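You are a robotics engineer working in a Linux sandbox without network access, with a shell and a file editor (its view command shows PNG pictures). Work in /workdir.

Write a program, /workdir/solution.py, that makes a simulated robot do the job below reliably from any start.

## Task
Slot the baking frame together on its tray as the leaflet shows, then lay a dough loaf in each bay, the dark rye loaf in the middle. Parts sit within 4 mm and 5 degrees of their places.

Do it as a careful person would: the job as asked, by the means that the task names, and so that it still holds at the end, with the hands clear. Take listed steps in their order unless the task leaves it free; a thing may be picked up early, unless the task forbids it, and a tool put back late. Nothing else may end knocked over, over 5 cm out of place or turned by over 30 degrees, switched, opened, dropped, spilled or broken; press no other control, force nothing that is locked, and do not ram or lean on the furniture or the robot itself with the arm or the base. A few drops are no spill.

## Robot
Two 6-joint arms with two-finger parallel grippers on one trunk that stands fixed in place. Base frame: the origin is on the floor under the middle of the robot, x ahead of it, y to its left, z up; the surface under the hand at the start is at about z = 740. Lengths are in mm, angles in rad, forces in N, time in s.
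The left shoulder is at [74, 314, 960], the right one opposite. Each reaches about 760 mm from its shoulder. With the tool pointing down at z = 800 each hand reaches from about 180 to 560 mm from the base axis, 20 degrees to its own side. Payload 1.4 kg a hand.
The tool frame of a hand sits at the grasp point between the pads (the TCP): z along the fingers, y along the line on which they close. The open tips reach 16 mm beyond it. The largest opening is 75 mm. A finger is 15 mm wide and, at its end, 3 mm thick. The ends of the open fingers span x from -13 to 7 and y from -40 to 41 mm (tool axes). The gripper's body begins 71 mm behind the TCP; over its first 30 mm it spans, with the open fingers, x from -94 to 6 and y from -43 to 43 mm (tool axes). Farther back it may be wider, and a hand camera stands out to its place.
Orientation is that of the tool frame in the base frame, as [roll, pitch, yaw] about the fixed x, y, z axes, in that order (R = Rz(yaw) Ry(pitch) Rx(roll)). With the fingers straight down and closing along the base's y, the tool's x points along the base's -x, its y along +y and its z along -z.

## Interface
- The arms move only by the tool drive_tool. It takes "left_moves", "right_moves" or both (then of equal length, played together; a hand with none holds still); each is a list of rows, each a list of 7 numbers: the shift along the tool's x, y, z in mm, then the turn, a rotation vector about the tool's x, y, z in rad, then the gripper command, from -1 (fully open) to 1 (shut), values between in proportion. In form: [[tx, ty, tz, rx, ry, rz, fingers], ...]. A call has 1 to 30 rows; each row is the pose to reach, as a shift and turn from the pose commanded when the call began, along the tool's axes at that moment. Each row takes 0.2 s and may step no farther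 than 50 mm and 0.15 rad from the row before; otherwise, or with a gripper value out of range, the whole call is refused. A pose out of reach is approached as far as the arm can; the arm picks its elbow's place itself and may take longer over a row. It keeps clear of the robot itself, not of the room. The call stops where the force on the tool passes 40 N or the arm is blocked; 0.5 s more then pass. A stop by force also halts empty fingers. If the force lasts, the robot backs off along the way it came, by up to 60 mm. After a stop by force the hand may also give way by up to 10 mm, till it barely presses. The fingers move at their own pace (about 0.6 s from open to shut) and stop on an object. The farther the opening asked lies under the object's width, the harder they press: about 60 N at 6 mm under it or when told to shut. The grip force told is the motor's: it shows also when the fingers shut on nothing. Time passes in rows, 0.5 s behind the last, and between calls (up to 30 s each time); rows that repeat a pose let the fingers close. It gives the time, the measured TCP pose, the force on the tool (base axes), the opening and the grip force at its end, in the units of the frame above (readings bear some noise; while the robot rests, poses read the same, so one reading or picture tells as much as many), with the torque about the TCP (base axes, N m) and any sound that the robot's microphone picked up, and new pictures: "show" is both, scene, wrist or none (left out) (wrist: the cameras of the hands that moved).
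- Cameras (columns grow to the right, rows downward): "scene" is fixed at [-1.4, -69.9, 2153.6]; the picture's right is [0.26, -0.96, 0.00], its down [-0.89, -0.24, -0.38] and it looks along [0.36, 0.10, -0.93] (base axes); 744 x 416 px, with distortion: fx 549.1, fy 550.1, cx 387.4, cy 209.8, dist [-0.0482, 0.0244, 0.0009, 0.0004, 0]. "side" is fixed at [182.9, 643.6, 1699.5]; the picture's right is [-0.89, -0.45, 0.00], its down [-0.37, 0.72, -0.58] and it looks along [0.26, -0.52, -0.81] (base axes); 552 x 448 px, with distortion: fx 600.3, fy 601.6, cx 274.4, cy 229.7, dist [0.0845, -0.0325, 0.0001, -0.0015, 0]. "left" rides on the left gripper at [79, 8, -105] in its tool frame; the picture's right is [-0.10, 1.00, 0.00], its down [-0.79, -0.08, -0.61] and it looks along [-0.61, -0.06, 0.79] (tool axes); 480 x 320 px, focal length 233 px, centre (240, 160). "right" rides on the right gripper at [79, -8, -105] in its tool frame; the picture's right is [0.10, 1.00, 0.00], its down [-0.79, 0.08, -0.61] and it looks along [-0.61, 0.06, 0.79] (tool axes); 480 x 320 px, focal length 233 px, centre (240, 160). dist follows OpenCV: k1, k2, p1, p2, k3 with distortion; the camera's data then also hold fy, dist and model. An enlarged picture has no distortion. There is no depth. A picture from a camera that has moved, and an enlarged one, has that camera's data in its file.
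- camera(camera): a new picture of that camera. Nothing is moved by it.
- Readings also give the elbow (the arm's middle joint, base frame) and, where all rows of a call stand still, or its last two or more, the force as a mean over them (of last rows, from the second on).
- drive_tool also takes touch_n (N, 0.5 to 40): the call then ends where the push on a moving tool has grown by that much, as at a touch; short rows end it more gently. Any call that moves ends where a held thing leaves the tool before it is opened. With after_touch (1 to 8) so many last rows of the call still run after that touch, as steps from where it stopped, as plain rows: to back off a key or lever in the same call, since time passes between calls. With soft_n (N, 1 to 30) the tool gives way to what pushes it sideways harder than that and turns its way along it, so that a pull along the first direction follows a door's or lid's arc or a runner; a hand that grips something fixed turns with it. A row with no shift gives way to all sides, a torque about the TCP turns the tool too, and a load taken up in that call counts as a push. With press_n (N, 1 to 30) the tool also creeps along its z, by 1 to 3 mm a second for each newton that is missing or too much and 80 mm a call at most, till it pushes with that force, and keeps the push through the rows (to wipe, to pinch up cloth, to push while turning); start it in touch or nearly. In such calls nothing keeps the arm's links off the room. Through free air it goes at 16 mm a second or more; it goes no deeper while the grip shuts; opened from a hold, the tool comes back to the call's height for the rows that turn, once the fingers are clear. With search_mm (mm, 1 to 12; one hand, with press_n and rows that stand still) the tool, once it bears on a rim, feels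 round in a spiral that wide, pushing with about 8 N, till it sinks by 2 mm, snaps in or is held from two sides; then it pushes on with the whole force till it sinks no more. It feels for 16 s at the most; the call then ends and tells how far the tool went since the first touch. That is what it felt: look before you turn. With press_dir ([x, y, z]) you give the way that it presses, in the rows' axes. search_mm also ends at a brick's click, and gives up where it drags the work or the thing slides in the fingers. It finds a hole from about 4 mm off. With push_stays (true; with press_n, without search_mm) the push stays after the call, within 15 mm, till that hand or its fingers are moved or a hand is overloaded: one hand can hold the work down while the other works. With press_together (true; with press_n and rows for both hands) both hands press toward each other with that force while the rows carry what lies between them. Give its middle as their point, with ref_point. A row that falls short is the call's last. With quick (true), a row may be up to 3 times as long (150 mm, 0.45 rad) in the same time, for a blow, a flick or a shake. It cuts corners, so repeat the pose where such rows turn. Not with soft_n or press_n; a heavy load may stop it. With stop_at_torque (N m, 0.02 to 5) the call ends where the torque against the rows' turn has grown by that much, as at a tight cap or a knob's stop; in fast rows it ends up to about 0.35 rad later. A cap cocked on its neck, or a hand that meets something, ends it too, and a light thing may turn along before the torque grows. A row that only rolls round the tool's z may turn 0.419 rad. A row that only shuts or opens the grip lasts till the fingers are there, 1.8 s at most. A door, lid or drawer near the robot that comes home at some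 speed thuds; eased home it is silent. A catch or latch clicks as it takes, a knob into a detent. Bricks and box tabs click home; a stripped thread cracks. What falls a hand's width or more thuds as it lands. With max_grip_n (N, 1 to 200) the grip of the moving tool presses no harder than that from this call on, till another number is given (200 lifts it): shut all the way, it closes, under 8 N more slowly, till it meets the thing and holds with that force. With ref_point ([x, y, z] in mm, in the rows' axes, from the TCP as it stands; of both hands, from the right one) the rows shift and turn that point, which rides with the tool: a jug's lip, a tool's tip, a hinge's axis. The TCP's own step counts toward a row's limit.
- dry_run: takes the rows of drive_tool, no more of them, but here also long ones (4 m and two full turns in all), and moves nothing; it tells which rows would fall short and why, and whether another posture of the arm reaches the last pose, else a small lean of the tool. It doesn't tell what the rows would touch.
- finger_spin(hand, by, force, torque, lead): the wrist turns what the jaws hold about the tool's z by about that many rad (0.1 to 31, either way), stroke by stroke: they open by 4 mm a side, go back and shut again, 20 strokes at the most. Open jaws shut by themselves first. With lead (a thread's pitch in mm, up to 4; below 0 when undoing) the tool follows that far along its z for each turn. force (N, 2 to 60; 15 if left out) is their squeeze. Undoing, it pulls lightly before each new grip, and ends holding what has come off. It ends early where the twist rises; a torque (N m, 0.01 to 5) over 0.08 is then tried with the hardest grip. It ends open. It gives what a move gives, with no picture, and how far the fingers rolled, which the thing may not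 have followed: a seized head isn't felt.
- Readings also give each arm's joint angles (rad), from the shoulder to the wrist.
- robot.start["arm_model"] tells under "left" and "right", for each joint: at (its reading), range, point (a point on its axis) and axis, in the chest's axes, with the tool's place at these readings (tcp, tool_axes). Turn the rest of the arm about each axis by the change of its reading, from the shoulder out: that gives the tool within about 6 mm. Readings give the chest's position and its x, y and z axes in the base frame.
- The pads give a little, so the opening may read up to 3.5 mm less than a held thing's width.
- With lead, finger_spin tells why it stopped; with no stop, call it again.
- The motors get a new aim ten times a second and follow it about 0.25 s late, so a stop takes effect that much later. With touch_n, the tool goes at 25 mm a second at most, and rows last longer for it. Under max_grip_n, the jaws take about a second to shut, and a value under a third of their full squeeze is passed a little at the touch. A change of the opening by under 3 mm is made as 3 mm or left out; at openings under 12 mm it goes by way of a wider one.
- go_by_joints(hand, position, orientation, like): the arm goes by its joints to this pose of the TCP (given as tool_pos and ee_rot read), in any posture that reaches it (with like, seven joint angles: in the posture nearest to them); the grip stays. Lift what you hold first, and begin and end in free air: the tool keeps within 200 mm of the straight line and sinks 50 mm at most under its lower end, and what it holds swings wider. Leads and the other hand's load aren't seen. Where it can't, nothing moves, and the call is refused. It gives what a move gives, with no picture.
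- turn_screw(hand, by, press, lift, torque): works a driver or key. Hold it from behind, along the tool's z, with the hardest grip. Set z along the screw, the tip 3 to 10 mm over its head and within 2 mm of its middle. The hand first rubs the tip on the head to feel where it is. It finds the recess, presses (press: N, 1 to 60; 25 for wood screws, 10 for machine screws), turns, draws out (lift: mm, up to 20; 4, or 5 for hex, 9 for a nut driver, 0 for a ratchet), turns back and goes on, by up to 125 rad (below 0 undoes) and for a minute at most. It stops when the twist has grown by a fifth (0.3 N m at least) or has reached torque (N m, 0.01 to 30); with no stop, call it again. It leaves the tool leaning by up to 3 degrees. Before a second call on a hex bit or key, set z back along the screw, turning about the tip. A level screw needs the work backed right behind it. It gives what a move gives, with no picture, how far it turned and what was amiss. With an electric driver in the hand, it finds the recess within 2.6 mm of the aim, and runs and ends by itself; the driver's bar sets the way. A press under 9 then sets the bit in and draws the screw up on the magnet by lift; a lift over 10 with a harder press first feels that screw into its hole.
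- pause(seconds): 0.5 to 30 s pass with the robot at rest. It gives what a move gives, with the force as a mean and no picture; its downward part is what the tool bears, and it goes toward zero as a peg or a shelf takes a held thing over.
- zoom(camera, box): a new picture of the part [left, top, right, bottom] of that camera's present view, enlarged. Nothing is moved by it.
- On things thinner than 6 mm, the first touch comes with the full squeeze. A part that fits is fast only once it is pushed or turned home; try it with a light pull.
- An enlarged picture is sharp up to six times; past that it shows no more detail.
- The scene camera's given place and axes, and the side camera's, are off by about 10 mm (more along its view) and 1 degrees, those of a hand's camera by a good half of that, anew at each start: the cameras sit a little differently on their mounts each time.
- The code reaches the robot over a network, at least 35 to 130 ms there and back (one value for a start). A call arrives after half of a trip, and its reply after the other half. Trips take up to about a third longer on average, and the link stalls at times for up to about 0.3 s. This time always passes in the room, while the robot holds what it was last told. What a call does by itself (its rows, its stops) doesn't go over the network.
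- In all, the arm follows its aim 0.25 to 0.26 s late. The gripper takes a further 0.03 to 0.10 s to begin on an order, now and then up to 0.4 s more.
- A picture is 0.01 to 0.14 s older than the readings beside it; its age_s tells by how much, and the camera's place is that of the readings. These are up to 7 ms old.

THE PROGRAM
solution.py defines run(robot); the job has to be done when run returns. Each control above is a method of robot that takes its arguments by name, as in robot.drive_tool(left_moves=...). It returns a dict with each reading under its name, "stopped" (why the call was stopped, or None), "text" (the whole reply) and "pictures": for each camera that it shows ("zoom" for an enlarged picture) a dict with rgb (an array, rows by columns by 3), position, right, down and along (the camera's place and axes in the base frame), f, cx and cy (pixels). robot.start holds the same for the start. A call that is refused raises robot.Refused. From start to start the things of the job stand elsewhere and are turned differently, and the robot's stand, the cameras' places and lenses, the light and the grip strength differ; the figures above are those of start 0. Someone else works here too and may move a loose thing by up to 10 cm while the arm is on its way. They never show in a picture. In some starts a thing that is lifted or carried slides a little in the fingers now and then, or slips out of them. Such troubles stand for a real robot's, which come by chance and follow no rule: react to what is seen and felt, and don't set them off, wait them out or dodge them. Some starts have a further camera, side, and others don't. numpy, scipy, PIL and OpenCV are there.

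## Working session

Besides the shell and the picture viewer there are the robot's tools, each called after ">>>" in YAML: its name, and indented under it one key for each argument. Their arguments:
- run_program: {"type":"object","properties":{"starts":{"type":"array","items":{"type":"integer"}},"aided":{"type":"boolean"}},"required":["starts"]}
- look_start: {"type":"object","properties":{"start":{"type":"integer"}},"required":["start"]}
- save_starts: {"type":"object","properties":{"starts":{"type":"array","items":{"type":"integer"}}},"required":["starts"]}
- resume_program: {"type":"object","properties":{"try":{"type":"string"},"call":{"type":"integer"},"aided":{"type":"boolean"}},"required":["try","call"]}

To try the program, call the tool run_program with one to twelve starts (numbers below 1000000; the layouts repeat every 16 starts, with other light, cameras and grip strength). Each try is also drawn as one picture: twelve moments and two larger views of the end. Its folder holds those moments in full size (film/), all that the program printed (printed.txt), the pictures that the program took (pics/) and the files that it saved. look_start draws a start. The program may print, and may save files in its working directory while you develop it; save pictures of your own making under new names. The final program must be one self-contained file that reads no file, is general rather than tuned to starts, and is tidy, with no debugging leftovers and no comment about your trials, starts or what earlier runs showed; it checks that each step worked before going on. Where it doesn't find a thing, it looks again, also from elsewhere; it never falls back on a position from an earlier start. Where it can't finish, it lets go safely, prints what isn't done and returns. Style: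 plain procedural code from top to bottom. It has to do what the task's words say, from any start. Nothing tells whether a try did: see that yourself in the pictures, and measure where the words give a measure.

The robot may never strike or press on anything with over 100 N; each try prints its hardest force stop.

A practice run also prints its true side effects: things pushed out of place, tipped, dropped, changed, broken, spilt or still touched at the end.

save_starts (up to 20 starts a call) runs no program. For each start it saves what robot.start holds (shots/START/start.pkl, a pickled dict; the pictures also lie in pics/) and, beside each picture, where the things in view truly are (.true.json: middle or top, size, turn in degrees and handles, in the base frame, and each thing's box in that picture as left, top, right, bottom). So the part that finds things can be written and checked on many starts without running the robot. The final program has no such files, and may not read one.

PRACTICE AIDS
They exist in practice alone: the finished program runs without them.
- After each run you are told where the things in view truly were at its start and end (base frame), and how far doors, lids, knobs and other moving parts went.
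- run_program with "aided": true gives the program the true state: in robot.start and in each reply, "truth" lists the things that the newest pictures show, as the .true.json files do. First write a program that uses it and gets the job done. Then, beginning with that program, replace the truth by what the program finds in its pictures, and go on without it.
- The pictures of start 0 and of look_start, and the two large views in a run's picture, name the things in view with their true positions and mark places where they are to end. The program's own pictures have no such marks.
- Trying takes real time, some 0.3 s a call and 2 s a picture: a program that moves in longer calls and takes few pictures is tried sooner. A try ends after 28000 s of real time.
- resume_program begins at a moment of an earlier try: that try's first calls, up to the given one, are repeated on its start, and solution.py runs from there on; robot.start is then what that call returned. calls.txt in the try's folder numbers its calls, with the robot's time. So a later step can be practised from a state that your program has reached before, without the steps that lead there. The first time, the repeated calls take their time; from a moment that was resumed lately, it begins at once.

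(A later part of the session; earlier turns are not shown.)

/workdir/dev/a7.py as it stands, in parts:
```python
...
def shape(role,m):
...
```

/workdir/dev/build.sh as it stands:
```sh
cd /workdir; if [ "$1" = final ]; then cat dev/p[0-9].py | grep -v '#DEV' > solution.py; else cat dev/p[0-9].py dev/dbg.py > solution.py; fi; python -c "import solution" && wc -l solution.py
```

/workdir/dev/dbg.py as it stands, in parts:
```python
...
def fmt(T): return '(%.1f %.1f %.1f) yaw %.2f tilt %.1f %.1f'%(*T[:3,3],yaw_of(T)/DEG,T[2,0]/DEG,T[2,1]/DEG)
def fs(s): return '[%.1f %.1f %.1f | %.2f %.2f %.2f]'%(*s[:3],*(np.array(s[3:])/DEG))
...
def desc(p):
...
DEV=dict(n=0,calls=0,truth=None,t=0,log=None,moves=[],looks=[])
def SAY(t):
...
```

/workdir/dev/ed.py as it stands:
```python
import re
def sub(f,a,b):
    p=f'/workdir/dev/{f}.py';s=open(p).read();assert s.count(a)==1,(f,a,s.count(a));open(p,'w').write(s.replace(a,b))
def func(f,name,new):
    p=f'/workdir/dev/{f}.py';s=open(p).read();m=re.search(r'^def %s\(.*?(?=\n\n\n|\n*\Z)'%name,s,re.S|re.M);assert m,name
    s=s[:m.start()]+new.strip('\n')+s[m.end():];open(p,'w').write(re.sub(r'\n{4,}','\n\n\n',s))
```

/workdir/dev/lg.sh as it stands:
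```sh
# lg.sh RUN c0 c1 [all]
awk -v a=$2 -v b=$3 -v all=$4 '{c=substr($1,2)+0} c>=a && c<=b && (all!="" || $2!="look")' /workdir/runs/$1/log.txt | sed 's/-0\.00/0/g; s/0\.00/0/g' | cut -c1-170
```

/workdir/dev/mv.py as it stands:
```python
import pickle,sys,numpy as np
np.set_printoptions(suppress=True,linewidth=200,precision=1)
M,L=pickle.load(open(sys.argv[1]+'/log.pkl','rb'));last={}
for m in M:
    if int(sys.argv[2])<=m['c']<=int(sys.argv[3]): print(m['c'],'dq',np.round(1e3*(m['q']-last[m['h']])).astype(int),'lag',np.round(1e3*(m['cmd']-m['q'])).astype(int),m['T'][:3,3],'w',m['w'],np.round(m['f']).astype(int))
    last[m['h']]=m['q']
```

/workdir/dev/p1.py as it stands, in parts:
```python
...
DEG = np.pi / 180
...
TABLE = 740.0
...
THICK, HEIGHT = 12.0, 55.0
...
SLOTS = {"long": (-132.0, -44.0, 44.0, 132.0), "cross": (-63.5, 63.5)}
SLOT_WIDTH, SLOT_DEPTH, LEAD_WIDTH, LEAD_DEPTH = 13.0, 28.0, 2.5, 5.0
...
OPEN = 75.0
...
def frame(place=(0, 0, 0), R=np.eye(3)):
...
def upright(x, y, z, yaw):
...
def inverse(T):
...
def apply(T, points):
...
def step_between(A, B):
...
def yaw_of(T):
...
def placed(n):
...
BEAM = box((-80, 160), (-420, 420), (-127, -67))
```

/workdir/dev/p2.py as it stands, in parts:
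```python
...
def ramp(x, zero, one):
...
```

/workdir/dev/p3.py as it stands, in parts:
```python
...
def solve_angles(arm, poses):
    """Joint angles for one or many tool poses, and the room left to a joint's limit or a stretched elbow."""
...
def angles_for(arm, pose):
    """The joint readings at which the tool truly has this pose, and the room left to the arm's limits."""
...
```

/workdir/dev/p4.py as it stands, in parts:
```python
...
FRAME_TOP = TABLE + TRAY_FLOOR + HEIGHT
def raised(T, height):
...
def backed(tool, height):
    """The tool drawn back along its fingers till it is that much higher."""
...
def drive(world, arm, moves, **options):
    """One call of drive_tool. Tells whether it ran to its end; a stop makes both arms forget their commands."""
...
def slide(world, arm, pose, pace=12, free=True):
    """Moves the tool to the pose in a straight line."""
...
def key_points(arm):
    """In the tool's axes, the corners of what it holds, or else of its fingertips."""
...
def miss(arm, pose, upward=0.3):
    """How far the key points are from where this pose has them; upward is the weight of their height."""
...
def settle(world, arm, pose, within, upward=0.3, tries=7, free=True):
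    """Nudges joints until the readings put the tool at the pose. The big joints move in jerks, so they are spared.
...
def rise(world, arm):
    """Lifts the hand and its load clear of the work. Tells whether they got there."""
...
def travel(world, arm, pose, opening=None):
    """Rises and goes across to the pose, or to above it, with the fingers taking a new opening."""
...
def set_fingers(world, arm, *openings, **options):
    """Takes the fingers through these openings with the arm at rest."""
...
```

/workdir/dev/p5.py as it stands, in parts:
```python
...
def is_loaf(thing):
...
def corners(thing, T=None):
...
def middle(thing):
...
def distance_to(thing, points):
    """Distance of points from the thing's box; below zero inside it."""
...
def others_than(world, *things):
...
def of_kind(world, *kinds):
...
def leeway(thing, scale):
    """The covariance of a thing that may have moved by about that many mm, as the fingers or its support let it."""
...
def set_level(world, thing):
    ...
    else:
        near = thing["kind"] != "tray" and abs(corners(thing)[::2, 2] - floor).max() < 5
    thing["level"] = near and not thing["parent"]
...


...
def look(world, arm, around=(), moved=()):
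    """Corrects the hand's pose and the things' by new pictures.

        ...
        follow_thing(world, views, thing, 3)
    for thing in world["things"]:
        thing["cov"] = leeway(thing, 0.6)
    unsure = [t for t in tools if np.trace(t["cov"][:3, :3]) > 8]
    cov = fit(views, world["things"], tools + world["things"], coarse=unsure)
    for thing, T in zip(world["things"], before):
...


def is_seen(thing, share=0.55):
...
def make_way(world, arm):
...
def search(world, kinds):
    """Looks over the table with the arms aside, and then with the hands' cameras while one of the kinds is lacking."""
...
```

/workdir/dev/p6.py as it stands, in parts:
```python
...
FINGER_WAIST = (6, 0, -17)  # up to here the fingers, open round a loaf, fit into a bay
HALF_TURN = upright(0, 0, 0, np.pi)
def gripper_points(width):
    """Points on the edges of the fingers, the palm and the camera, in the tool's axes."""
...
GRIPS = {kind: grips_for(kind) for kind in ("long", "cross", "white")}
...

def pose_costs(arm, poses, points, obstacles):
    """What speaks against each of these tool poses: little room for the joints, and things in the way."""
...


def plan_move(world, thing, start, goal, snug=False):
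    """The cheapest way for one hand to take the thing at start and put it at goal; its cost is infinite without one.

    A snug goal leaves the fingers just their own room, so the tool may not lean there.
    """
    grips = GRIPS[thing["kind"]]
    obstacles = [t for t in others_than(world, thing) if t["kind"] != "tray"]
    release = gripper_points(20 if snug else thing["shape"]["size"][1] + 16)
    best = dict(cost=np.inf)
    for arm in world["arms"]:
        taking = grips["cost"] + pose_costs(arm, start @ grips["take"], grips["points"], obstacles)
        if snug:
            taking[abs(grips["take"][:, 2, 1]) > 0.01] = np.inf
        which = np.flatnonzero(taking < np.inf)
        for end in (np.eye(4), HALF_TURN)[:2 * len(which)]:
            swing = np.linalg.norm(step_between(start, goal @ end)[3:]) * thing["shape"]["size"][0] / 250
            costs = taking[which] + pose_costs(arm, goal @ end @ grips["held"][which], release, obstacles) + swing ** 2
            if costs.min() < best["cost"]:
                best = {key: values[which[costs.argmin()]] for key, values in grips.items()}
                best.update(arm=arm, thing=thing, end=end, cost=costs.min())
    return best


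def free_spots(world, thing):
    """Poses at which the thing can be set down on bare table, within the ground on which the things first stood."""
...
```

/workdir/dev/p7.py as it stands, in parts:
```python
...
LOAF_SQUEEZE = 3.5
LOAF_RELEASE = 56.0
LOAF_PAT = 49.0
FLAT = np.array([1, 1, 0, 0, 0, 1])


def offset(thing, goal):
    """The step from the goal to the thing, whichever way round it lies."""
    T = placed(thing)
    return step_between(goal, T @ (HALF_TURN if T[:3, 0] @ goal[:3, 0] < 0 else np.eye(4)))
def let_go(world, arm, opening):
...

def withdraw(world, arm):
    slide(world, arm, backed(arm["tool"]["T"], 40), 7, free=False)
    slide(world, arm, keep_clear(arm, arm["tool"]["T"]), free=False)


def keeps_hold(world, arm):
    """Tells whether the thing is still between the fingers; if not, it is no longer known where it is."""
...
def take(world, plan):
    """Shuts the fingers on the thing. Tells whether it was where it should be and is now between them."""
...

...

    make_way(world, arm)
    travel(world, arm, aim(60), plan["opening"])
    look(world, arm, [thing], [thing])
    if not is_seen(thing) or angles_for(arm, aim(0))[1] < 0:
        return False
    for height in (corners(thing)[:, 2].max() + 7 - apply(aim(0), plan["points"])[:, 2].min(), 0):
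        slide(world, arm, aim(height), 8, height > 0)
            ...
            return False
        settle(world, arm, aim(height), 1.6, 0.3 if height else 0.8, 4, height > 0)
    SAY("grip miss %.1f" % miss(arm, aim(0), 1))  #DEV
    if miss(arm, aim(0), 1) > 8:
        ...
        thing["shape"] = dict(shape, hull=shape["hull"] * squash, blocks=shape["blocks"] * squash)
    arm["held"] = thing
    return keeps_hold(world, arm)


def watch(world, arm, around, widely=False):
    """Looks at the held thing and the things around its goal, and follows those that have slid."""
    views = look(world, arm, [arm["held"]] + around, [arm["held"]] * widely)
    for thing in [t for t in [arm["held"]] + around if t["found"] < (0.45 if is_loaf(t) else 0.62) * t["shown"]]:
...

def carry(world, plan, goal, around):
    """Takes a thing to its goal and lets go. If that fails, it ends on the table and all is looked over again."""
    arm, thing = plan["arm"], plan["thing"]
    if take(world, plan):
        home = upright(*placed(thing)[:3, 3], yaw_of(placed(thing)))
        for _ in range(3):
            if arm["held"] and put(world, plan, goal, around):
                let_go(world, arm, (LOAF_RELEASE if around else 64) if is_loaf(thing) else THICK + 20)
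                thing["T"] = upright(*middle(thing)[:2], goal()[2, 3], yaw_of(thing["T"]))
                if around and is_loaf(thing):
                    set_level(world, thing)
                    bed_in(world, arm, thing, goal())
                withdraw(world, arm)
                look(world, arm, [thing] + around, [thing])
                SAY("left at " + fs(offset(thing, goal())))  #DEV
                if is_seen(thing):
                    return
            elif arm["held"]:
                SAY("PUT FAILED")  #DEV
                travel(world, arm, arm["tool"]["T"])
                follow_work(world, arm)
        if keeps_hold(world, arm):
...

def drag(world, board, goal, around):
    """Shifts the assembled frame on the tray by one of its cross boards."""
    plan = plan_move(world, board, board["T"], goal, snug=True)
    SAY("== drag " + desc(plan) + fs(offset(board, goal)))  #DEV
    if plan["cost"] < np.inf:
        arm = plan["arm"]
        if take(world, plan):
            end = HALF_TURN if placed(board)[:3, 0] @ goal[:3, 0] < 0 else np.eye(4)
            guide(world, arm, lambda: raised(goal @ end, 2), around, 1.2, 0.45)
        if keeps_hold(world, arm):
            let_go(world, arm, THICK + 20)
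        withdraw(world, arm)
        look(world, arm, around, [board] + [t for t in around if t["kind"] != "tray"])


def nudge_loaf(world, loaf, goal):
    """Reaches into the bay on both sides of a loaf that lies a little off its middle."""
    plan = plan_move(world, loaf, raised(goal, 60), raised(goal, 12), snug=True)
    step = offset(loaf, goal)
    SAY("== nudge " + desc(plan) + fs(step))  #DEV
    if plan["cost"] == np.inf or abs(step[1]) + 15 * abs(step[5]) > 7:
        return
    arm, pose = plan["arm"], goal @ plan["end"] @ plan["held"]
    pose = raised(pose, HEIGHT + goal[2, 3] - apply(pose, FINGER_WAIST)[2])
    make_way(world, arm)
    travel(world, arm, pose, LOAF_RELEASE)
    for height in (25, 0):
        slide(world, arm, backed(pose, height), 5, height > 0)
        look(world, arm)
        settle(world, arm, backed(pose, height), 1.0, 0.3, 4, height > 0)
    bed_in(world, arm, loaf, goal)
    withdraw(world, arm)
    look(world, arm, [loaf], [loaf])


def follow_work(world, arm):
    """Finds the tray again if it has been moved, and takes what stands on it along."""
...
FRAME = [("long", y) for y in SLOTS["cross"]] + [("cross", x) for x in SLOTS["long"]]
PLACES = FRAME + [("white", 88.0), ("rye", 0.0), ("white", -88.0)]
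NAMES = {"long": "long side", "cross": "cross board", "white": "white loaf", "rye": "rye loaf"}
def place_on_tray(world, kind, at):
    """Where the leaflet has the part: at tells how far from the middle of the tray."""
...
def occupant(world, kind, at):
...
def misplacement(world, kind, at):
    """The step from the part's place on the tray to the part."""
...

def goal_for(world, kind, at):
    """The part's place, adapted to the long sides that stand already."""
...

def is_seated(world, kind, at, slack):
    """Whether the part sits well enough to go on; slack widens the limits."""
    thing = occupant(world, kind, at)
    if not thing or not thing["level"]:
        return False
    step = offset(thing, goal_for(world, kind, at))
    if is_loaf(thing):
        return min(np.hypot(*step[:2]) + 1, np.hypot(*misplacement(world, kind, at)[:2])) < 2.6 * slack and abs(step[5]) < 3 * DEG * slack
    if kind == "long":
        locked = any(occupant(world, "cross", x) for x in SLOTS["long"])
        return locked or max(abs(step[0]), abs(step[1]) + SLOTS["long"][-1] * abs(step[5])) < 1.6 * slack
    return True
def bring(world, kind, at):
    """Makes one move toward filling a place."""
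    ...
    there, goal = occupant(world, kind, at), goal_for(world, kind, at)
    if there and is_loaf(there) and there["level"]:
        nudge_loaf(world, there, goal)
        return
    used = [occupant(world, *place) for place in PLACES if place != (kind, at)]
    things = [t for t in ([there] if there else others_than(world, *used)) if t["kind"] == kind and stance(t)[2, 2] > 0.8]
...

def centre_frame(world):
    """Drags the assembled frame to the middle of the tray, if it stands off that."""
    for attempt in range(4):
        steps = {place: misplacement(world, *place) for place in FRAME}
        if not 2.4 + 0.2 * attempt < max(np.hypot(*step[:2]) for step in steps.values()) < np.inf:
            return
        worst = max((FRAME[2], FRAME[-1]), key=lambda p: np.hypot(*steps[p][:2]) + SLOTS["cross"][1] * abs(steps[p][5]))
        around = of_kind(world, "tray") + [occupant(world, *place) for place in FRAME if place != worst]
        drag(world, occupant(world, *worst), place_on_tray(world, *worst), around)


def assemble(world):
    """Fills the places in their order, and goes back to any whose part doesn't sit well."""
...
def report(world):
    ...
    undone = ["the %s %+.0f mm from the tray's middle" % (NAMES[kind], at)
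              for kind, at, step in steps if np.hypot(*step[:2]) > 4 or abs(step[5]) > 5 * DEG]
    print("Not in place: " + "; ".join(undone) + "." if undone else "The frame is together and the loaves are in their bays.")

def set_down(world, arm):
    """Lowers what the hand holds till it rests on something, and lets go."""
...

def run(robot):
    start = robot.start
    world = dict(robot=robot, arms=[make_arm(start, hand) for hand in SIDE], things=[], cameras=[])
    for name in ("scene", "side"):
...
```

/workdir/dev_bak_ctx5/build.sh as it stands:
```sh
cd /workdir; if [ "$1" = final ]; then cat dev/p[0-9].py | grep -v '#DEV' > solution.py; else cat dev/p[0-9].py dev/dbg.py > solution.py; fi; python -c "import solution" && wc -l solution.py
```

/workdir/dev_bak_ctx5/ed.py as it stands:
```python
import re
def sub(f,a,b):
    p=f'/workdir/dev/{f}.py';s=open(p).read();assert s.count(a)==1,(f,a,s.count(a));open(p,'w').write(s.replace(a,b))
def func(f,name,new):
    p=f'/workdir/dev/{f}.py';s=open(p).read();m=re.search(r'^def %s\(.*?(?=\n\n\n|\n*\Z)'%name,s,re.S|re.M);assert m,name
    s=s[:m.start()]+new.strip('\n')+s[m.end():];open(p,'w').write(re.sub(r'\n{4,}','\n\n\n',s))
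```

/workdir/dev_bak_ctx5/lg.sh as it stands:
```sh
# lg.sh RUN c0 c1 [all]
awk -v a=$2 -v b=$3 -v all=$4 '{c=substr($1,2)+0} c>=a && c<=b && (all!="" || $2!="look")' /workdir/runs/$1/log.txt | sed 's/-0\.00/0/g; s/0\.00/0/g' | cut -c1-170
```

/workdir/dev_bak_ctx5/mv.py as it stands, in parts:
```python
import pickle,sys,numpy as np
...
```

```bash
cd /workdir; python dev/tr.py h runs/011_start1 runs/012_start11 2>&1 | cut -c1-150 | tail -40; sh dev/lg.sh 012_start2 176 200 1; python dev/mv.py runs/012_start2 182 186
```

```text
c58 l-63(-0.7 1.4 0)
c103 l+63(-0.4 1.6 -1)
c114 l+63(1.7 -0.3 0)
c160 c-132(2.1 0.3 -1)
c220 c-44(0.7 0.1 -1)
c267 c+44(-0.7 -0.1 -1)
c305 c+132(-2.1 -0.3 -1)
c345 w+88(0.6 -0.1 -1)
c376 r+0(1.2 -3.9 -2)
011_start1 TRUE l0.8/1 l1.7/1 c2.2/1 c0.7/1 c0.7/1 c2.1/1 w0.6/1 r4.1/2 --
c60 l-63(0.3 0.4 0)
c88 l+63(-1.4 0.5 0)
c124 c-132(0.1 0.2 0)
c160 c-44(0.7 0.1 1)
c194 c+44(-0.7 -0.1 0)
c232 c+132(-0.1 -0.2 0)
c274 l+63(0.6 0.6 0) w+88(-2.4 -0.2 2)
c294 l-63(8.3 -0.2 0) c-132(0.3 -3.8 3) c-44(-0.1 -4.0 3) c+44(0.5 -4.0 3) c+132(0.1 -4.2 3)
c372 l-63(6.3 -0.3 0) r+0(0.2 -4.0 3)
c388 c-132(-0.8 -1.9 3) c-44(-0.2 -2.0 3) c+44(0.4 -2.0 3) c+132(1.0 -2.1 3) r+0(0.1 -2.0 3)
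c430 l-63(3.3 -0.4 1) w-88(-1.5 -3.0 4)
012_start11 TRUE l3.4/1 l0.8/1 c3.4/2 c2.0/2 c2.1/2 c2.4/2 w2.4/2 r2.0/3 w3.3/4
c176   look 501/520 856/876 457/465 l d[3.0 0.5 -6.5 | -0.16 -0.17 -0.07] c:0.94
c178   look 461/474 l d[-0.2 0.2 -0.7 | -0.07 -0.07 0.05]
c181   look 351/365 l d[-0.3 0.3 -0.2 | 0.02 -0.08 -0.03]
c182 grip miss 1.0
c184 STOPPED stopped in row 8 (left hand): the held thing left the tool; the commanded pose is now the measured one
c186 DROPPED width 0.0
c189 SEARCH
c195 == cross -132.0 L5(u20 t42)
c199   look 504/508 843/869 466/475 l d[0.6 -0.1 0.4 | -0.08 0 -0.11] c:0.93
182 dq [-10  -1   1  13  22  -2] lag [-5 -9 -2 11  9  0] [460.  364.2 780.3] w 25.6 [-1  0 -2]
183 dq [-1 -1  1 -1  1  0] lag [-4 -8 -3 12  8  1] [460.  364.  780.5] w 11.5 [0 1 0]
184 dq [   1 -163  -49  197   -1    2] lag [ -2 -79 -48 105  -1  -4] [462.6 364.8 837.6] w 0.0 [0 0 0]
185 dq [1 0 0 0 0 0] lag [-1  0  0  0  0  0] [462.5 365.1 837.5] w 0.0 [0 1 0]
186 dq [-1110   619 -1232   881   735  1077] lag [ -7  21 -10   3  16   9] [ 418.1 -112.8  862. ] w 0.0 [-7 13 -1]
```

```bash
cd /workdir && cat > /tmp/e2.py <<'EOF'
exec(open('/workdir/dev/ed.py').read())
sub('p5','''    for thing in world["things"]:
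        thing["cov"] = leeway(thing, 0.6)
    unsure =''','''    for thing in world["things"]:
        half_hidden = is_loaf(thing) and thing["parent"] and placed(thing)[2, 3] < FRAME_TOP - 25
        thing["cov"] = leeway(thing, 0.01 if half_hidden else 0.6)
    unsure =''')
func('p6','pose_costs','''
def pose_costs(world, arm, thing, poses, points, least_room=0.07):
    """What speaks against each of these tool poses: little room for the joints, and other things in the way."""
    read = frame(-arm["error"][:3]) @ poses
    room = np.minimum(solve_angles(arm, read)[1], solve_angles(arm, raised(read, 78))[1] + 0.02)
    costs = np.where(room > least_room, 4 * ramp(room, 0.25, 0.07) ** 2, np.inf)
    which = np.flatnonzero(room > least_room)
    cloud = np.broadcast_to(points, (len(poses),) + points.shape[-2:])[which] @ poses[which, :3, :3].swapaxes(1, 2)
    cloud += poses[which, None, :3, 3]
    x, y, z = np.moveaxis(apply(inverse(arm["chest"]), cloud - arm["error"][:3]), -1, 0)
    front, end, _ = BEAM.max(0)
    gaps = [cloud[..., 2] - TABLE, np.maximum(x - front, abs(y) - end) - 8 + np.maximum(0, BEAM[:, 2].min() - 60 - z)]
    gaps += [distance_to(t, cloud) for t in others_than(world, thing)
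             if t["kind"] != "tray" and distance_to(t, poses[:, :3, 3]).min() < 160]
    gap = np.min(gaps, (0, 2), initial=99)
    costs[which] += np.where(gap > -3, 3 * (np.maximum(0, 7 - gap) / 5) ** 2, np.inf)
    return costs


def swing_cost(thing, start, goal):
    return (np.linalg.norm(step_between(start, goal)[3:]) * thing["shape"]["size"][0] / 250) ** 2
''')
func('p6','plan_move','''
def plan_move(world, thing, start, goal, snug=False):
    """The cheapest way for one hand to take the thing at start and put it at goal; its cost is infinite without one.

    A snug goal leaves the fingers just their own room, so the tool may not lean there, nor tilt far.
    """
    grips = GRIPS[thing["kind"]]
    release = gripper_points(20 if snug else thing["shape"]["size"][1] + 16)
    best = dict(cost=np.inf)
    for arm in world["arms"]:
        taking = grips["cost"] + pose_costs(world, arm, thing, start @ grips["take"], grips["points"])
        if snug:
            taking[(abs(grips["take"][:, 2, :2]) > (np.sin(25 * DEG), 0.01)).any(1)] = np.inf
        which = np.flatnonzero(taking < np.inf)
        for end in (np.eye(4), HALF_TURN)[:2 * len(which)]:
            costs = pose_costs(world, arm, thing, goal @ end @ grips["held"][which], release)
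            costs += taking[which] + swing_cost(thing, start, goal @ end)
            if costs.min() < best["cost"]:
                best = {key: values[which[costs.argmin()]] for key, values in grips.items()}
                best.update(arm=arm, thing=thing, end=end, cost=costs.min())
    return best
''')
sub('p7','''LOAF_RELEASE = 56.0
LOAF_PAT = 49.0
''','''LOAF_RELEASE = 56.0
LOAF_PATS = (49.0, LOAF_RELEASE) * 3  # they stop a loaf rocking and keep it midway between the fingers
BOARD_RELEASE = THICK + 16
''')
func('p7','withdraw','''
def withdraw(world, arm):
    if apply(arm["tool"]["T"], key_points(arm))[:, 2].min() < FRAME_TOP + 10:
        slide(world, arm, backed(arm["tool"]["T"], 40), 7, free=False)
    rise(world, arm)
''')
sub('p7','''    travel(world, arm, aim(60), plan["opening"])
    look(world, arm, [thing], [thing])
    if not is_seen(thing) or angles_for(arm, aim(0))[1] < 0:
        return False
''','''    if not travel(world, arm, aim(60), plan["opening"]):
        return False
    look(world, arm, [thing], [thing])
    if not is_seen(thing) or pose_costs(world, arm, thing, aim(2)[None], plan["points"], 0.02)[0] == np.inf:
        return False
''')
sub('p7','''        settle(world, arm, aim(height), 1.6, 0.3 if height else 0.8, 4, height > 0)
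''','''        if not settle(world, arm, aim(height), 1.6, 0.3 if height else 0.8, 4, height > 0):
            return False
''')
func('p7','guide','''
def guide(world, arm, aim, around, within, upward):
    """Brings the loaded tool to the pose that aim() tells, by trimming and looking. Tells whether it got near."""
    for _ in range(3):
        if not keeps_hold(world, arm) or (arm["tool"]["T"] - aim())[2, 3] > 9:
            return False
        if not (settle(world, arm, aim(), 0.55 * within, upward) and watch(world, arm, around)):
            return False
        SAY("z%d miss %.1f %s" % (placed(arm["held"])[2, 3], miss(arm, aim()), fs(step_between(aim() @ arm["held"]["T"], placed(arm["held"])))))  #DEV
        if miss(arm, aim()) < within:
            break
    return miss(arm, aim()) < within + 2
''')
sub('p7','''    """Looks at the held thing and the things around its goal, and follows those that have slid."""
''','''    """Looks at the held thing and those around its goal, and follows what has slid. Tells whether all are there."""
    if not keeps_hold(world, arm):
        return False
''')
func('p7','put','''
def put(world, arm, goal, around):
    """Carries the held thing to the pose that goal() tells and lowers it there. Tells whether it got there.

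    With no things around it, the goal is a spot on the bare table.
    """
    thing = arm["held"]

    def aim(height):
        pose = goal() @ inverse(thing["T"])
        if is_loaf(thing) and around:
            height += max(4, FRAME_TOP - apply(pose, FINGER_WAIST)[2])
        return raised(pose, max(height, TABLE + 4 - apply(pose, gripper_points(arm["width"]))[:, 2].min()))

    if not (travel(world, arm, aim(0)) and watch(world, arm, around, True)):
        return False
    SAY("in hand " + fs(step_between(DEV["held"], thing["T"])) + " w%.1f" % arm["width"])  #DEV
    if pose_costs(world, arm, thing, aim(4)[None], gripper_points(20), 0.02)[0] == np.inf:
        return False
    if not around:
        return slide(world, arm, aim(25), 8) and watch(world, arm, []) and slide(world, arm, aim(3), 4, free=False)
    for (height, within), upward in zip(STAGES[thing["kind"]], (0.3, 0.5)):
        if not (slide(world, arm, aim(height), 6) and guide(world, arm, lambda: aim(height), around, within, upward)):
            return False
    if thing["kind"] == "cross":
        if not (slide(world, arm, aim(-2), 4, free=False) and watch(world, arm, around)):
            return False
        SAY("seated " + fs(step_between(goal(), placed(thing))))  #DEV
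        return corners(thing)[::2, 2].max() - goal()[2, 3] < 12
    return True


def release(world, arm, floor, around):
    """Lets go of the held thing just over its floor and draws back. Tells whether it is seen to rest there."""
    thing = arm["held"]
    let_go(world, arm, (LOAF_RELEASE if around else 64) if is_loaf(thing) else BOARD_RELEASE)
    if is_loaf(thing) and around:
        set_fingers(world, arm, *LOAF_PATS)
    thing["T"] = upright(*middle(thing)[:2], floor, yaw_of(thing["T"]))
    withdraw(world, arm)
    look(world, arm, [thing] + around, [thing])
    return is_seen(thing)


def set_down(world, arm):
    """Lowers what the hand holds till it rests on something, and lets go."""
    down = -arm["tool"]["T"][2, :3]
    depths = np.arange(0, max(1, corners(arm["held"])[:, 2].min() - TABLE), 5)[:30]
    drive(world, arm, [[*(depth * down).tolist(), 0, 0, 0, 1] for depth in depths], touch_n=15)
    arm.update(command=arm["angles"], anchored=False)
    let_go(world, arm, min(OPEN, arm["width"] + 14))
    withdraw(world, arm)


def set_aside(world, arm, home):
    """Puts what the hand holds back where it came from, or on another free spot that it can reach."""
    thing = arm["held"]
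    spots = [spot @ end for spot in [home] + free_spots(world, thing) for end in (np.eye(4), HALF_TURN)]
    costs = pose_costs(world, arm, thing, spots @ inverse(thing["T"]), gripper_points(arm["width"] + 16), 0.05)
    costs += [swing_cost(thing, placed(thing), spot) + np.linalg.norm((spot - home)[:3, 3]) / 100 for spot in spots]
    spot = spots[costs.argmin()]
    SAY("set aside %.1f %s" % (costs.min(), fmt(spot)))  #DEV
    if put(world, arm, lambda: spot, []):
        release(world, arm, spot[2, 3], [])
    elif keeps_hold(world, arm):
        set_down(world, arm)
''')
func('p7','bed_in','')
s=open('/workdir/dev/p7.py').read();i=s.rindex('def set_down');j=s.index('def run(');open('/workdir/dev/p7.py','w').write(s[:i]+s[j:])
sub('p7','''    arm["held"] = thing
''','''    arm["held"] = thing
    DEV["held"] = inverse(plan["held"])  #DEV
''')
func('p7','carry','''
def carry(world, plan, goal, around):
    """Takes a thing to its goal and lets go. If that fails, it ends on the table and all is looked over again."""
    arm, thing = plan["arm"], plan["thing"]
    if take(world, plan):
        home = upright(*placed(thing)[:3, 3], yaw_of(placed(thing)))
        for _ in range(3):
            if put(world, arm, lambda: goal() @ plan["end"], around) and release(world, arm, goal()[2, 3], around):
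                SAY("left at " + fs(offset(thing, goal())))  #DEV
                return
            if not keeps_hold(world, arm):
                break
            SAY("PUT FAILED")  #DEV
            rise(world, arm)
            follow_work(world, arm)
        if keeps_hold(world, arm):
            set_aside(world, arm, home)
    withdraw(world, arm)
    SAY("SEARCH")  #DEV
    search(world, ("tray", thing["kind"]))
''')
func('p7','drag','''
def drag(world, board, goal, around):
    """Shifts the assembled frame on the tray by one of its cross boards."""
    plan = plan_move(world, board, board["T"], goal, snug=True)
    SAY("== drag " + desc(plan) + fs(offset(board, goal)))  #DEV
    if plan["cost"] == np.inf:
        return
    arm = plan["arm"]

    def aim():
        return raised(goal @ (HALF_TURN if placed(board)[:3, 0] @ goal[:3, 0] < 0 else np.eye(4)), 2) @ inverse(board["T"])

    if take(world, plan) and slide(world, arm, aim(), 3, free=False):
        guide(world, arm, aim, around, 1.2, 0.45)
    if keeps_hold(world, arm):
        let_go(world, arm, THICK + 12)
    withdraw(world, arm)
    look(world, arm, around, [board] + [t for t in around if t["kind"] != "tray"])
''')
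func('p7','nudge_loaf','''
def nudge_loaf(world, loaf, goal):
    """Reaches into the bay on both sides of a loaf that lies a little off its middle, and pats it there."""
    plan = plan_move(world, loaf, raised(goal, 60), raised(goal, 12), snug=True)
    step = offset(loaf, goal)
    SAY("== nudge " + desc(plan) + fs(step))  #DEV
    if plan["cost"] == np.inf or not 1.5 < abs(step[1]) + 15 * abs(step[5]) < 7:
        return
    arm, pose = plan["arm"], goal @ plan["end"] @ plan["held"]
    pose = raised(pose, FRAME_TOP - apply(pose, FINGER_WAIST)[2])
    make_way(world, arm)
    if not travel(world, arm, backed(pose, 40), LOAF_RELEASE):
        return
    look(world, arm)
    for height in (40, 0):
        slide(world, arm, backed(pose, height), 5, height > 0)
        look(world, arm)
        settle(world, arm, backed(pose, height), 1.0, 0.5, 4, height > 0)
    set_fingers(world, arm, *LOAF_PATS, max_grip_n=LOAF_SQUEEZE)
    withdraw(world, arm)
''')
func('p7','is_seated','''
def is_seated(world, kind, at, slack):
    """Whether the part sits well enough to go on; slack widens the limit for a long side that stands free."""
    thing = occupant(world, kind, at)
    if not thing or is_loaf(thing):
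        return thing is not None
    if kind == "long" and not any(occupant(world, "cross", x) for x in SLOTS["long"]):
        step = offset(thing, goal_for(world, kind, at))
        return thing["level"] and max(abs(step[0]), abs(step[1]) + SLOTS["long"][-1] * abs(step[5])) < 1.7 * slack
    return thing["level"]
''')
sub('p7','''    if there and is_loaf(there) and there["level"]:
        nudge_loaf(world, there, goal)
        return
''','')
func('p7','assemble','''
def touch_up(world):
    """Pats the loaves that lie too far off their places. Tells whether there were any."""
    crooked = [place for place in BAYS if not is_within(misplacement(world, *place), 0.85)]
    for place in crooked:
        nudge_loaf(world, occupant(world, *place), goal_for(world, *place))
    return bool(crooked)


def assemble(world):
    """Fills the places in their order, and goes back to any whose part doesn't sit well."""
    tries = dict.fromkeys(PLACES + [None], 0)
    checked = False
    while of_kind(world, "tray"):
        place = next((p for p in PLACES if not is_seated(world, *p, 1 + 0.1 * tries[p])), None)
        if place is None and not checked:
            search(world, ("tray",))
            checked = True
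            continue
        tries[place] += 1
        if tries[place] > (8 if place else 3):
            return
        checked = False
        if place in FRAME:
            bring(world, *place)
        elif centre_frame(world):
            search(world, ("tray",))
        elif place:
            bring(world, *place)
        elif not touch_up(world):
            return
''')
func('p7','centre_frame','''
def centre_frame(world):
    """Drags the assembled frame toward the middle of the tray, if it stands off that. Tells whether it did."""
    steps = {place: misplacement(world, *place) for place in FRAME}
    if world["drags"] >= 4 or all(is_within(step, 0.65 + 0.08 * world["drags"]) for step in steps.values()):
        return False
    world["drags"] += 1
    worst = max((FRAME[2], FRAME[-1]), key=lambda p: np.hypot(*steps[p][:2]) + SLOTS["cross"][1] * abs(steps[p][5]))
    around = of_kind(world, "tray") + [occupant(world, *place) for place in FRAME if place != worst]
    drag(world, occupant(world, *worst), place_on_tray(world, *worst), around)
    return True
''')
sub('p7','''PLACES = FRAME + [("white", 88.0), ("rye", 0.0), ("white", -88.0)]''','''BAYS = [("white", 88.0), ("rye", 0.0), ("white", -88.0)]
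PLACES = FRAME + BAYS''')
sub('p7','''def goal_for(''','''def is_within(step, share=1.0):
    """Whether a misplacement is within that share of what the task allows."""
    return np.hypot(*step[:2]) <= 4 * share and abs(step[5]) <= 5 * DEG * share


def goal_for(''')
sub('p7','''for kind, at, step in steps if np.hypot(*step[:2]) > 4 or abs(step[5]) > 5 * DEG]''','''for kind, at, step in steps if not is_within(step)]''')
sub('p7','things=[], cameras=[])','things=[], cameras=[], drags=0)')
sub('p5','abs(corners(thing)[::2, 2] - floor).max() < 5','abs(corners(thing)[::2, 2] - floor).max() < 8')
EOF
python /tmp/e2.py && sh dev/build.sh && cat dev/a12.py
```

```text
1756 solution.py
exec(open('dev/lib.py').read())
if __name__=='__main__':
  for s in range(16):
    st=pickle.load(open(f'shots/{s}/start.pkl','rb'));W=dict(arms=[make_arm(st,h) for h in HANDS],things=[tnode(t) for t in truth_of(s) if KIND[t['name']] in SHAPES])
    T=of_kind(W,'tray')[0]['T'];T=T if T[1,0]>0 else T@HALF_TURN;done=[];o='';t0=time.time()
    for k,g in [('long',upright(0,y,4,0)) for y in(-63.5,63.5)]+[('cross',upright(x,0,4,np.pi/2)) for x in SLOTS['long']]+[(k,upright(x,0,16,np.pi/2)) for k,x in(('white',88),('rye',0),('white',-88))]:
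        C=[t for t in of_kind(W,k) if not any(t is d for d in done)]
        P=[plan_move(W,t,t['T'],T@g,k in LOAVES) for t in C];i=int(np.argmin([p['cost'] for p in P]));o+=' '+desc(P[i])
        if P[i]['cost']==np.inf: o+='['+desc(plan_move(W,C[i],C[i]['T'],upright(400,-200 if k in LOAVES else 0,840,yaw_of(C[i]['T']))))+']'
        C[i]['T']=T@g;done.append(C[i])
        if len(done) in(2,6): o+=' |'
    print(s,o,'%.0fs'%(time.time()-t0))
```

```bash
cd /workdir && cat > /tmp/e3.py <<'EOF'
exec(open('/workdir/dev/ed.py').read())
sub('p7','''FLAT = np.array([1, 1, 0, 0, 0, 1])
''','''FLAT = np.array([1, 1, 0, 0, 0, 1])

# The heights at which a part is checked on its way down, and how near it should be there.
STAGES = {"long": ((22, 2.5), (3.5, 1.3)), "cross": ((HEIGHT + 6, 1.8), (SLOT_DEPTH + 6, 1.3)),
          "white": ((40, 2.0), (0, 1.6)), "rye": ((40, 2.0), (0, 1.6))}
''')
func('p7','is_seated','''
def is_seated(world, kind, at, slack):
    """Whether the part sits well enough to go on; slack widens the limit for a long side that stands free."""
    thing = occupant(world, kind, at)
    if not thing or not thing["level"]:
        return False
    if kind != "long" or any(occupant(world, "cross", x) for x in SLOTS["long"]):
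        return True
    step = offset(thing, goal_for(world, kind, at))
    return max(abs(step[0]), abs(step[1]) + SLOTS["long"][-1] * abs(step[5])) < 1.7 * slack
''')
sub('p7','''        place = next((p for p in PLACES if not is_seated(world, *p, 1 + 0.1 * tries[p])), None)
''','''        places = FRAME + [bay for bay in BAYS if tries[bay] < 8]
        place = next((p for p in places if not is_seated(world, *p, 1 + 0.1 * tries[p])), None)
''')
EOF
python /tmp/e3.py && sh dev/build.sh && python dev/a12.py
```

```text
1761 solution.py
0  L7(u-20 t-16 l-18) L9(u20 t24 l30) | L3(u20 t32) L1(u20 t16) L0(u20 t8) L0(u20 t-0) | X[R0(u6 t8)] R1(u7 t16) X[R8(u11 t42 s)] 1s
1  R1(u-0 t16) R6(u20 t24 l-18) | R1(u40 t8) L3(u20 t32) L0(u20 t8) L0(u20 t-0) | R0(u4 t-0) R0(u4 t-0) R3(u21 t24) 1s
2  R6(u20 t32 l-12) R11(u20 t16 l-36) | L4(u20 t42) L1(u20 t16) L0(u20 t-0) L0(u20 t8) | R3(u9 t24) R1(u6 t8) X[R11(u23 t42 s)] 0s
3  R1(u-0 t-16) R6(u-0 t-8 l24) | R3(u20 t32) R3(u20 t32) L1(u20 t16) L0(u20 t8) | R0(u4 t-0) R0(u4 t-0) R2(u9 t24) 1s
4  L0(u-0 t8) L0(u20 t8) | L7(u-35 t32) L0(u20 t-0) L0(u20 t-0) L1(u-15 t-8) | R0(u4 t-0) R0(u4 t-0) R0(u4 t-0) 1s
5  R4(u20 t16 l-12) R9(u20 t32 l-24) | L5(u20 t42) L1(u20 t16) L0(u20 t-0) L1(u20 t16) | R1(u7 t16) R0(u6 t8) R0(u4 t-0) 0s
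6  R5(u-20 t-16 l12) R9(u20 t16 l-30) | R4(u40 t24 l6) L4(u40 t32) L1(u20 t16) L0(u20 t8) | R1(u7 t16) R0(u6 t8) X[R6(u1 t-16 l-12)] 0s
7  R3(u-20 t-16 l6) L8(u-0 t24 l24) | R8(u20 t42 l12) L1(u40 t8) L0(u20 t-0) L0(u20 t-0) | R0(u6 t8) R0(u4 t-0) R4(u1 t-16) 0s
8  L4(u20 t16 l12) L5(u-0 t16 l18) | L1(u40 t16) L0(u20 t-0) L0(u20 t-0) L0(u20 t-0) | X[R0(u4 t-0)] L1(u6 t8) R2(u9 t24) 1s
9  R18(u70 t42 l-36) L18(u70 t24 l36) | L2(u20 t24) L1(u20 t16) L0(u20 t8) L0(u20 t8) | X[R4(u22 t32)] X[R0(u4 t-0)] X[R4(u12 t42)] 1s
10  R1(u-0 t16) L4(u20 t32 l6) | L4(u20 t42) L0(u20 t8) L0(u20 t-0) L0(u20 t-0) | R0(u6 t8) R0(u4 t-0) R0(u4 t-0) 1s
11  R0(u-0 t-0) R4(u20 t24 l-6) | R4(u-15 t24 l6) L1(u5 t8) L0(u20 t-0) L0(u20 t-8) | R0(u4 t-0) X[R12(u-7 t0 l24 s)] R0(u4 t-0) 1s
12  R8(u-20 t-16 l24) R12(u20 t24 l-36) | R9(u20 t42 l18) L4(u20 t42) L1(u20 t24) L1(u40 t8) | R2(u9 t24) R0(u6 t8) X[R9(u6 t8 l-36)] 0s
13  R0(u-0 t8) R5(u-0 t8 l-18) | R2(u20 t8 l6) L4(u-15 t32) L0(u20 t-0) L0(u20 t-0) | R1(u6 t8) R0(u2 t-8) R8(u-11 t-8 s) 1s
14  L6(u20 t16 l18) L11(u20 t24 l36) | L1(u20 t24) L0(u20 t-0) L0(u20 t8) L1(u20 t16) | X[R0(u4 t-0)] R2(u9 t24) R5(u8 t24 s) 0s
15  R6(u-0 t16 l-18) R9(u20 t24 l-30) | R6(u20 t42 l6) L3(u20 t32) L1(u40 t16) L1(u40 t8) | R2(u9 t24) R0(u4 t-0) X[R4(u12 t42)] 0s
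```

>>> run_program:
  starts: [32,41,44,34]
  aided: true

```text
start 32: the program ran to its end; ended at 880 s after 519 calls; force stops 0; side effects: none; picture: runs/013_start32/film.png
truly, at the start (base frame, mm): frame baking tray middle [451.0, 9.0, 748.0], turned -95.0 degrees; long frame side middle [605.0, 35.0, 767.0], turned -92.0 degrees; long frame side middle [651.0, 74.0, 767.0], turned -88.0 degrees; frame cross board middle [465.0, 236.0, 767.0], turned 2.0 degrees; frame cross board middle [426.0, 304.0, 767.0], turned 0.0 degrees; frame cross board middle [476.0, 346.0, 767.0], turned 4.0 degrees; frame cross board middle [486.0, 422.0, 767.0], turned 18.0 degrees; rye dough loaf middle [386.0, -242.0, 771.0], turned -83.0 degrees; white dough loaf middle [543.0, -290.0, 771.0], turned 139.0 degrees; white dough loaf middle [703.0, -278.0, 759.0], turned 150.0 degrees; floured loaf board middle [515.0, -283.0, 746.0], turned -86.0 degrees
truly, at the end (base frame, mm): frame baking tray middle [451.0, 9.0, 748.0], turned -95.0 degrees; long frame side middle [514.0, 5.0, 771.0], turned -95.0 degrees; long frame side middle [387.0, 17.0, 771.0], turned -95.0 degrees; frame cross board middle [439.0, -120.0, 772.0], turned -5.0 degrees; frame cross board middle [446.0, -33.0, 771.0], turned -5.0 degrees; frame cross board middle [454.0, 55.0, 771.0], turned -5.0 degrees; frame cross board middle [462.0, 142.0, 771.0], turned -5.0 degrees; rye dough loaf middle [449.0, 10.0, 763.0], turned -4.0 degrees; white dough loaf middle [458.0, 97.0, 763.0], turned 175.0 degrees; white dough loaf middle [441.0, -77.0, 763.0], turned 174.0 degrees
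The frame is together and the loaves are in their bays.
calls 519 real 803

start 41: the program ran to its end; ended at 183 s after 122 calls; force stops 0; side effects: none; picture: runs/013_start41/film.png
truly, at the start (base frame, mm): frame baking tray middle [492.0, 57.0, 748.0], turned -101.0 degrees; long frame side middle [659.0, 72.0, 767.0], turned -90.0 degrees; long frame side middle [704.0, 71.0, 767.0], turned -92.0 degrees; frame cross board middle [480.0, 270.0, 767.0], turned 0.0 degrees; frame cross board middle [557.0, 330.0, 767.0], turned -13.0 degrees; frame cross board middle [550.0, 382.0, 767.0], turned 3.0 degrees; frame cross board middle [469.0, 433.0, 767.0], turned 9.0 degrees; rye dough loaf middle [433.0, -232.0, 771.0], turned -126.0 degrees; white dough loaf middle [661.0, -195.0, 771.0], turned 7.0 degrees; white dough loaf middle [680.0, -320.0, 771.0], turned 17.0 degrees; floured loaf board middle [559.0, -260.0, 746.0], turned -98.0 degrees
truly, at the end (base frame, mm): frame baking tray middle [492.0, 57.0, 748.0], turned -101.0 degrees; long frame side middle [555.0, 44.0, 771.0], turned -101.0 degrees; long frame side middle [706.0, 71.0, 767.0], turned -91.0 degrees; frame cross board middle [480.0, 270.0, 767.0], turned 0.0 degrees; frame cross board middle [557.0, 330.0, 767.0], turned -13.0 degrees; frame cross board middle [550.0, 382.0, 767.0], turned 3.0 degrees; frame cross board middle [469.0, 433.0, 767.0], turned 9.0 degrees; rye dough loaf middle [433.0, -232.0, 771.0], turned -126.0 degrees; white dough loaf middle [661.0, -195.0, 771.0], turned 7.0 degrees; white dough loaf middle [680.0, -320.0, 771.0], turned 17.0 degrees
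Not in place: the long side +64 mm from the tray's middle; the cross board -132 mm from the tray's middle; the cross board -44 mm from the tray's middle; the cross board +44 mm from the tray's middle; the cross board +132 mm from the tray's middle; the white loaf +88 mm from the tray's middle; the rye loaf +0 mm from the tray's middle; the white loaf -88 mm from the tray's middle.
calls 122 real 191

start 44: the program crashed; ended at 936 s after 557 calls; force stops 0; side effects: none; picture: runs/013_start44/film.png
truly, at the start (base frame, mm): frame baking tray middle [478.0, -84.0, 748.0], turned -97.0 degrees; long frame side middle [646.0, -115.0, 767.0], turned -95.0 degrees; long frame side middle [690.0, -92.0, 767.0], turned -90.0 degrees; frame cross board middle [544.0, 129.0, 767.0], turned -2.0 degrees; frame cross board middle [565.0, 178.0, 767.0], turned 2.0 degrees; frame cross board middle [604.0, 248.0, 767.0], turned -5.0 degrees; frame cross board middle [513.0, 339.0, 767.0], turned 25.0 degrees; rye dough loaf middle [392.0, -478.0, 765.0], turned -80.0 degrees; white dough loaf middle [456.0, -341.0, 771.0], turned -77.0 degrees; white dough loaf middle [694.0, -362.0, 767.0], turned -107.0 degrees; floured loaf board middle [541.0, -398.0, 746.0], turned -84.0 degrees
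truly, at the end (base frame, mm): frame baking tray middle [478.0, -84.0, 748.0], turned -97.0 degrees; long frame side middle [540.0, -91.0, 771.0], turned -97.0 degrees; long frame side middle [414.0, -77.0, 771.0], turned -97.0 degrees; frame cross board middle [461.0, -215.0, 771.0], turned -7.0 degrees; frame cross board middle [482.0, -41.0, 772.0], turned -6.0 degrees; frame cross board middle [472.0, -127.0, 771.0], turned -6.0 degrees; frame cross board middle [493.0, 47.0, 771.0], turned -7.0 degrees; rye dough loaf middle [475.0, -83.0, 763.0], turned -6.0 degrees; white dough loaf middle [486.0, 3.0, 763.0], turned -6.0 degrees; white dough loaf middle [712.0, -365.0, 759.0], turned -88.0 degrees
calls 557 real 826
Traceback (most recent call last):
  File "solution.py", line 1760, in run
    try: _run(Spy(robot))
         ~~~~^^^^^^^^^^^^
  File "solution.py", line 1697, in run
    assemble(world)
    ~~~~~~~~^^^^^^^
  File "solution.py", line 1664, in assemble
    elif not touch_up(world):
             ~~~~~~~~^^^^^^^
  File "solution.py", line 1639, in touch_up
    nudge_loaf(world, occupant(world, *place), goal_for(world, *place))
    ~~~~~~~~~~^^^^^^^^^^^^^^^^^^^^^^^^^^^^^^^^^^^^^^^^^^^^^^^^^^^^^^^^^
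  File "solution.py", line 1508, in nudge_loaf
    plan = plan_move(world, loaf, raised(goal, 60), raised(goal, 12), snug=True)
  File "solution.py", line 1247, in plan_move
    grips = GRIPS[thing["kind"]]
                  ~~~~~^^^^^^^^
TypeError: 'NoneType' object is not subscriptable

start 34: the program crashed; ended at 864 s after 481 calls; force stops 0; side effects: none; picture: runs/013_start34/film.png
truly, at the start (base frame, mm): frame baking tray middle [434.0, 7.0, 748.0], turned -87.0 degrees; long frame side middle [586.0, -40.0, 767.0], turned -96.0 degrees; long frame side middle [665.0, -44.0, 767.0], turned -77.0 degrees; frame cross board middle [525.0, 231.0, 767.0], turned -11.0 degrees; frame cross board middle [493.0, 283.0, 767.0], turned 6.0 degrees; frame cross board middle [489.0, 346.0, 767.0], turned -7.0 degrees; frame cross board middle [490.0, 427.0, 767.0], turned -22.0 degrees; rye dough loaf middle [411.0, -289.0, 771.0], turned 58.0 degrees; white dough loaf middle [531.0, -311.0, 771.0], turned -92.0 degrees; white dough loaf middle [712.0, -313.0, 759.0], turned 133.0 degrees; floured loaf board middle [531.0, -311.0, 746.0], turned -87.0 degrees
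truly, at the end (base frame, mm): frame baking tray middle [434.0, 7.0, 748.0], turned -87.0 degrees; long frame side middle [497.0, 12.0, 771.0], turned -87.0 degrees; long frame side middle [370.0, 6.0, 771.0], turned -87.0 degrees; frame cross board middle [427.0, 140.0, 772.0], turned 3.0 degrees; frame cross board middle [436.0, -36.0, 771.0], turned 3.0 degrees; frame cross board middle [440.0, -123.0, 772.0], turned 3.0 degrees; frame cross board middle [432.0, 52.0, 772.0], turned 3.0 degrees; rye dough loaf middle [435.0, 10.0, 763.0], turned 0.0 degrees; white dough loaf middle [428.0, 95.0, 763.0], turned -178.0 degrees; white dough loaf middle [775.0, -296.0, 759.0], turned -42.0 degrees
calls 481 real 778
Traceback (most recent call last):
  File "solution.py", line 1760, in run
    try: _run(Spy(robot))
         ~~~~^^^^^^^^^^^^
  File "solution.py", line 1697, in run
    assemble(world)
    ~~~~~~~~^^^^^^^
  File "solution.py", line 1664, in assemble
    elif not touch_up(world):
             ~~~~~~~~^^^^^^^
  File "solution.py", line 1639, in touch_up
    nudge_loaf(world, occupant(world, *place), goal_for(world, *place))
    ~~~~~~~~~~^^^^^^^^^^^^^^^^^^^^^^^^^^^^^^^^^^^^^^^^^^^^^^^^^^^^^^^^^
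  File "solution.py", line 1508, in nudge_loaf
    plan = plan_move(world, loaf, raised(goal, 60), raised(goal, 12), snug=True)
  File "solution.py", line 1247, in plan_move
    grips = GRIPS[thing["kind"]]
                  ~~~~~^^^^^^^^
TypeError: 'NoneType' object is not subscriptable
```

```bash
cd /workdir; python dev/tr.py f runs/013*; sh dev/lg.sh 013_start41 30 125 | head -40; echo; grep -n "==" runs/013_start34/log.txt | tail -12
```

```text
013_start32 TRUE l2.5/0 l2.6/0 c2.9/0 c2.2/0 c2.3/0 c1.6/0 w0.7/0 r2.2/1 w3.5/2
013_start34 TRUE l1.7/0 l2.4/0 c2.0/0 c1.0/0 c1.1/0 c1.2/0 w1.4/1 r3.2/3 --
013_start41 TRUE l1.1/0 -- -- -- -- -- -- -- --
013_start44 TRUE l1.3/0 l1.2/0 c0.9/0 c0.9/1 c1.5/1 c1.1/0 w2.7/1 r3.2/1 --
c38 grip miss 1.4
c44 in hand [4.5 -0.5 -2.2 | 0.02 0.44 0.29] w11.6
c50 z764 miss 2.9 [-0.9 2.1 -1.5 | 0.02 -0.59 0.16]
c54 z765 miss 1.7 [0.6 0.5 -0.5 | -0.44 -1.07 0.20]
c62 z749 miss 4.4 [-1.8 -3.3 1.7 | -0.89 -0.11 -0.26]
c72 z749 miss 1.7 [0.7 0.3 1.8 | -0.75 0 0.12]
c82 z749 miss 0.9 [0.1 -0.6 1.7 | -1.00 0.16 -0.05]
c88 left at [-0.2 -0.8 0.0 | 0 0 0.17]
c88 == long 63.5 X
c94 == detour X (422.3 71.2 744.0) yaw 79.60 tilt 0.0 0.0
c94 == long 63.5 X
c98 == detour X (422.3 71.2 744.0) yaw 79.60 tilt 0.0 0.0
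c98 == long 63.5 X
c102 == detour X (422.3 71.2 744.0) yaw 79.60 tilt 0.0 0.0
c102 == long 63.5 X
c106 == detour X (422.3 71.2 744.0) yaw 79.60 tilt 0.0 0.0
c106 == long 63.5 X
c110 == detour X (422.3 71.2 744.0) yaw 79.60 tilt 0.0 0.0
c110 == long 63.5 X
c114 == detour X (422.3 71.2 744.0) yaw 79.60 tilt 0.0 0.0
c114 == long 63.5 X
c118 == detour X (422.3 71.2 744.0) yaw 79.60 tilt 0.0 0.0
c118 == long 63.5 X
c122 == detour X (422.3 71.2 744.0) yaw 79.60 tilt 0.0 0.0
c122 FINAL l(-0.2 -0.8 0.2) l(inf inf inf) c(inf inf inf) c(inf inf inf) c(inf inf inf) c(inf inf inf) w(inf inf inf) r(inf inf inf) w(inf inf inf)

154:c388 == white -88.0 X
155:c392 == detour R15(u22 t42 l6 s) (610.0 -155.0 740.0) yaw 22.50 tilt 0.0 0.0
165:c417 == white -88.0 X
166:c421 == detour R14(u22 t42 l6 s) (610.0 -155.0 740.0) yaw 22.50 tilt 0.0 0.0
176:c441 == white -88.0 X
177:c445 == detour R14(u22 t42 l6 s) (610.0 -155.0 740.0) yaw 22.50 tilt 0.0 0.0
187:c465 == white -88.0 X
188:c469 == detour X (442.2 -80.5 756.0) yaw -176.68 tilt 0.0 0.0
189:c469 == white -88.0 X
190:c473 == detour X (442.2 -80.5 756.0) yaw -176.68 tilt 0.0 0.0
191:c473 == white -88.0 X
192:c477 == detour X (442.2 -80.5 756.0) yaw -176.68 tilt 0.0 0.0
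```

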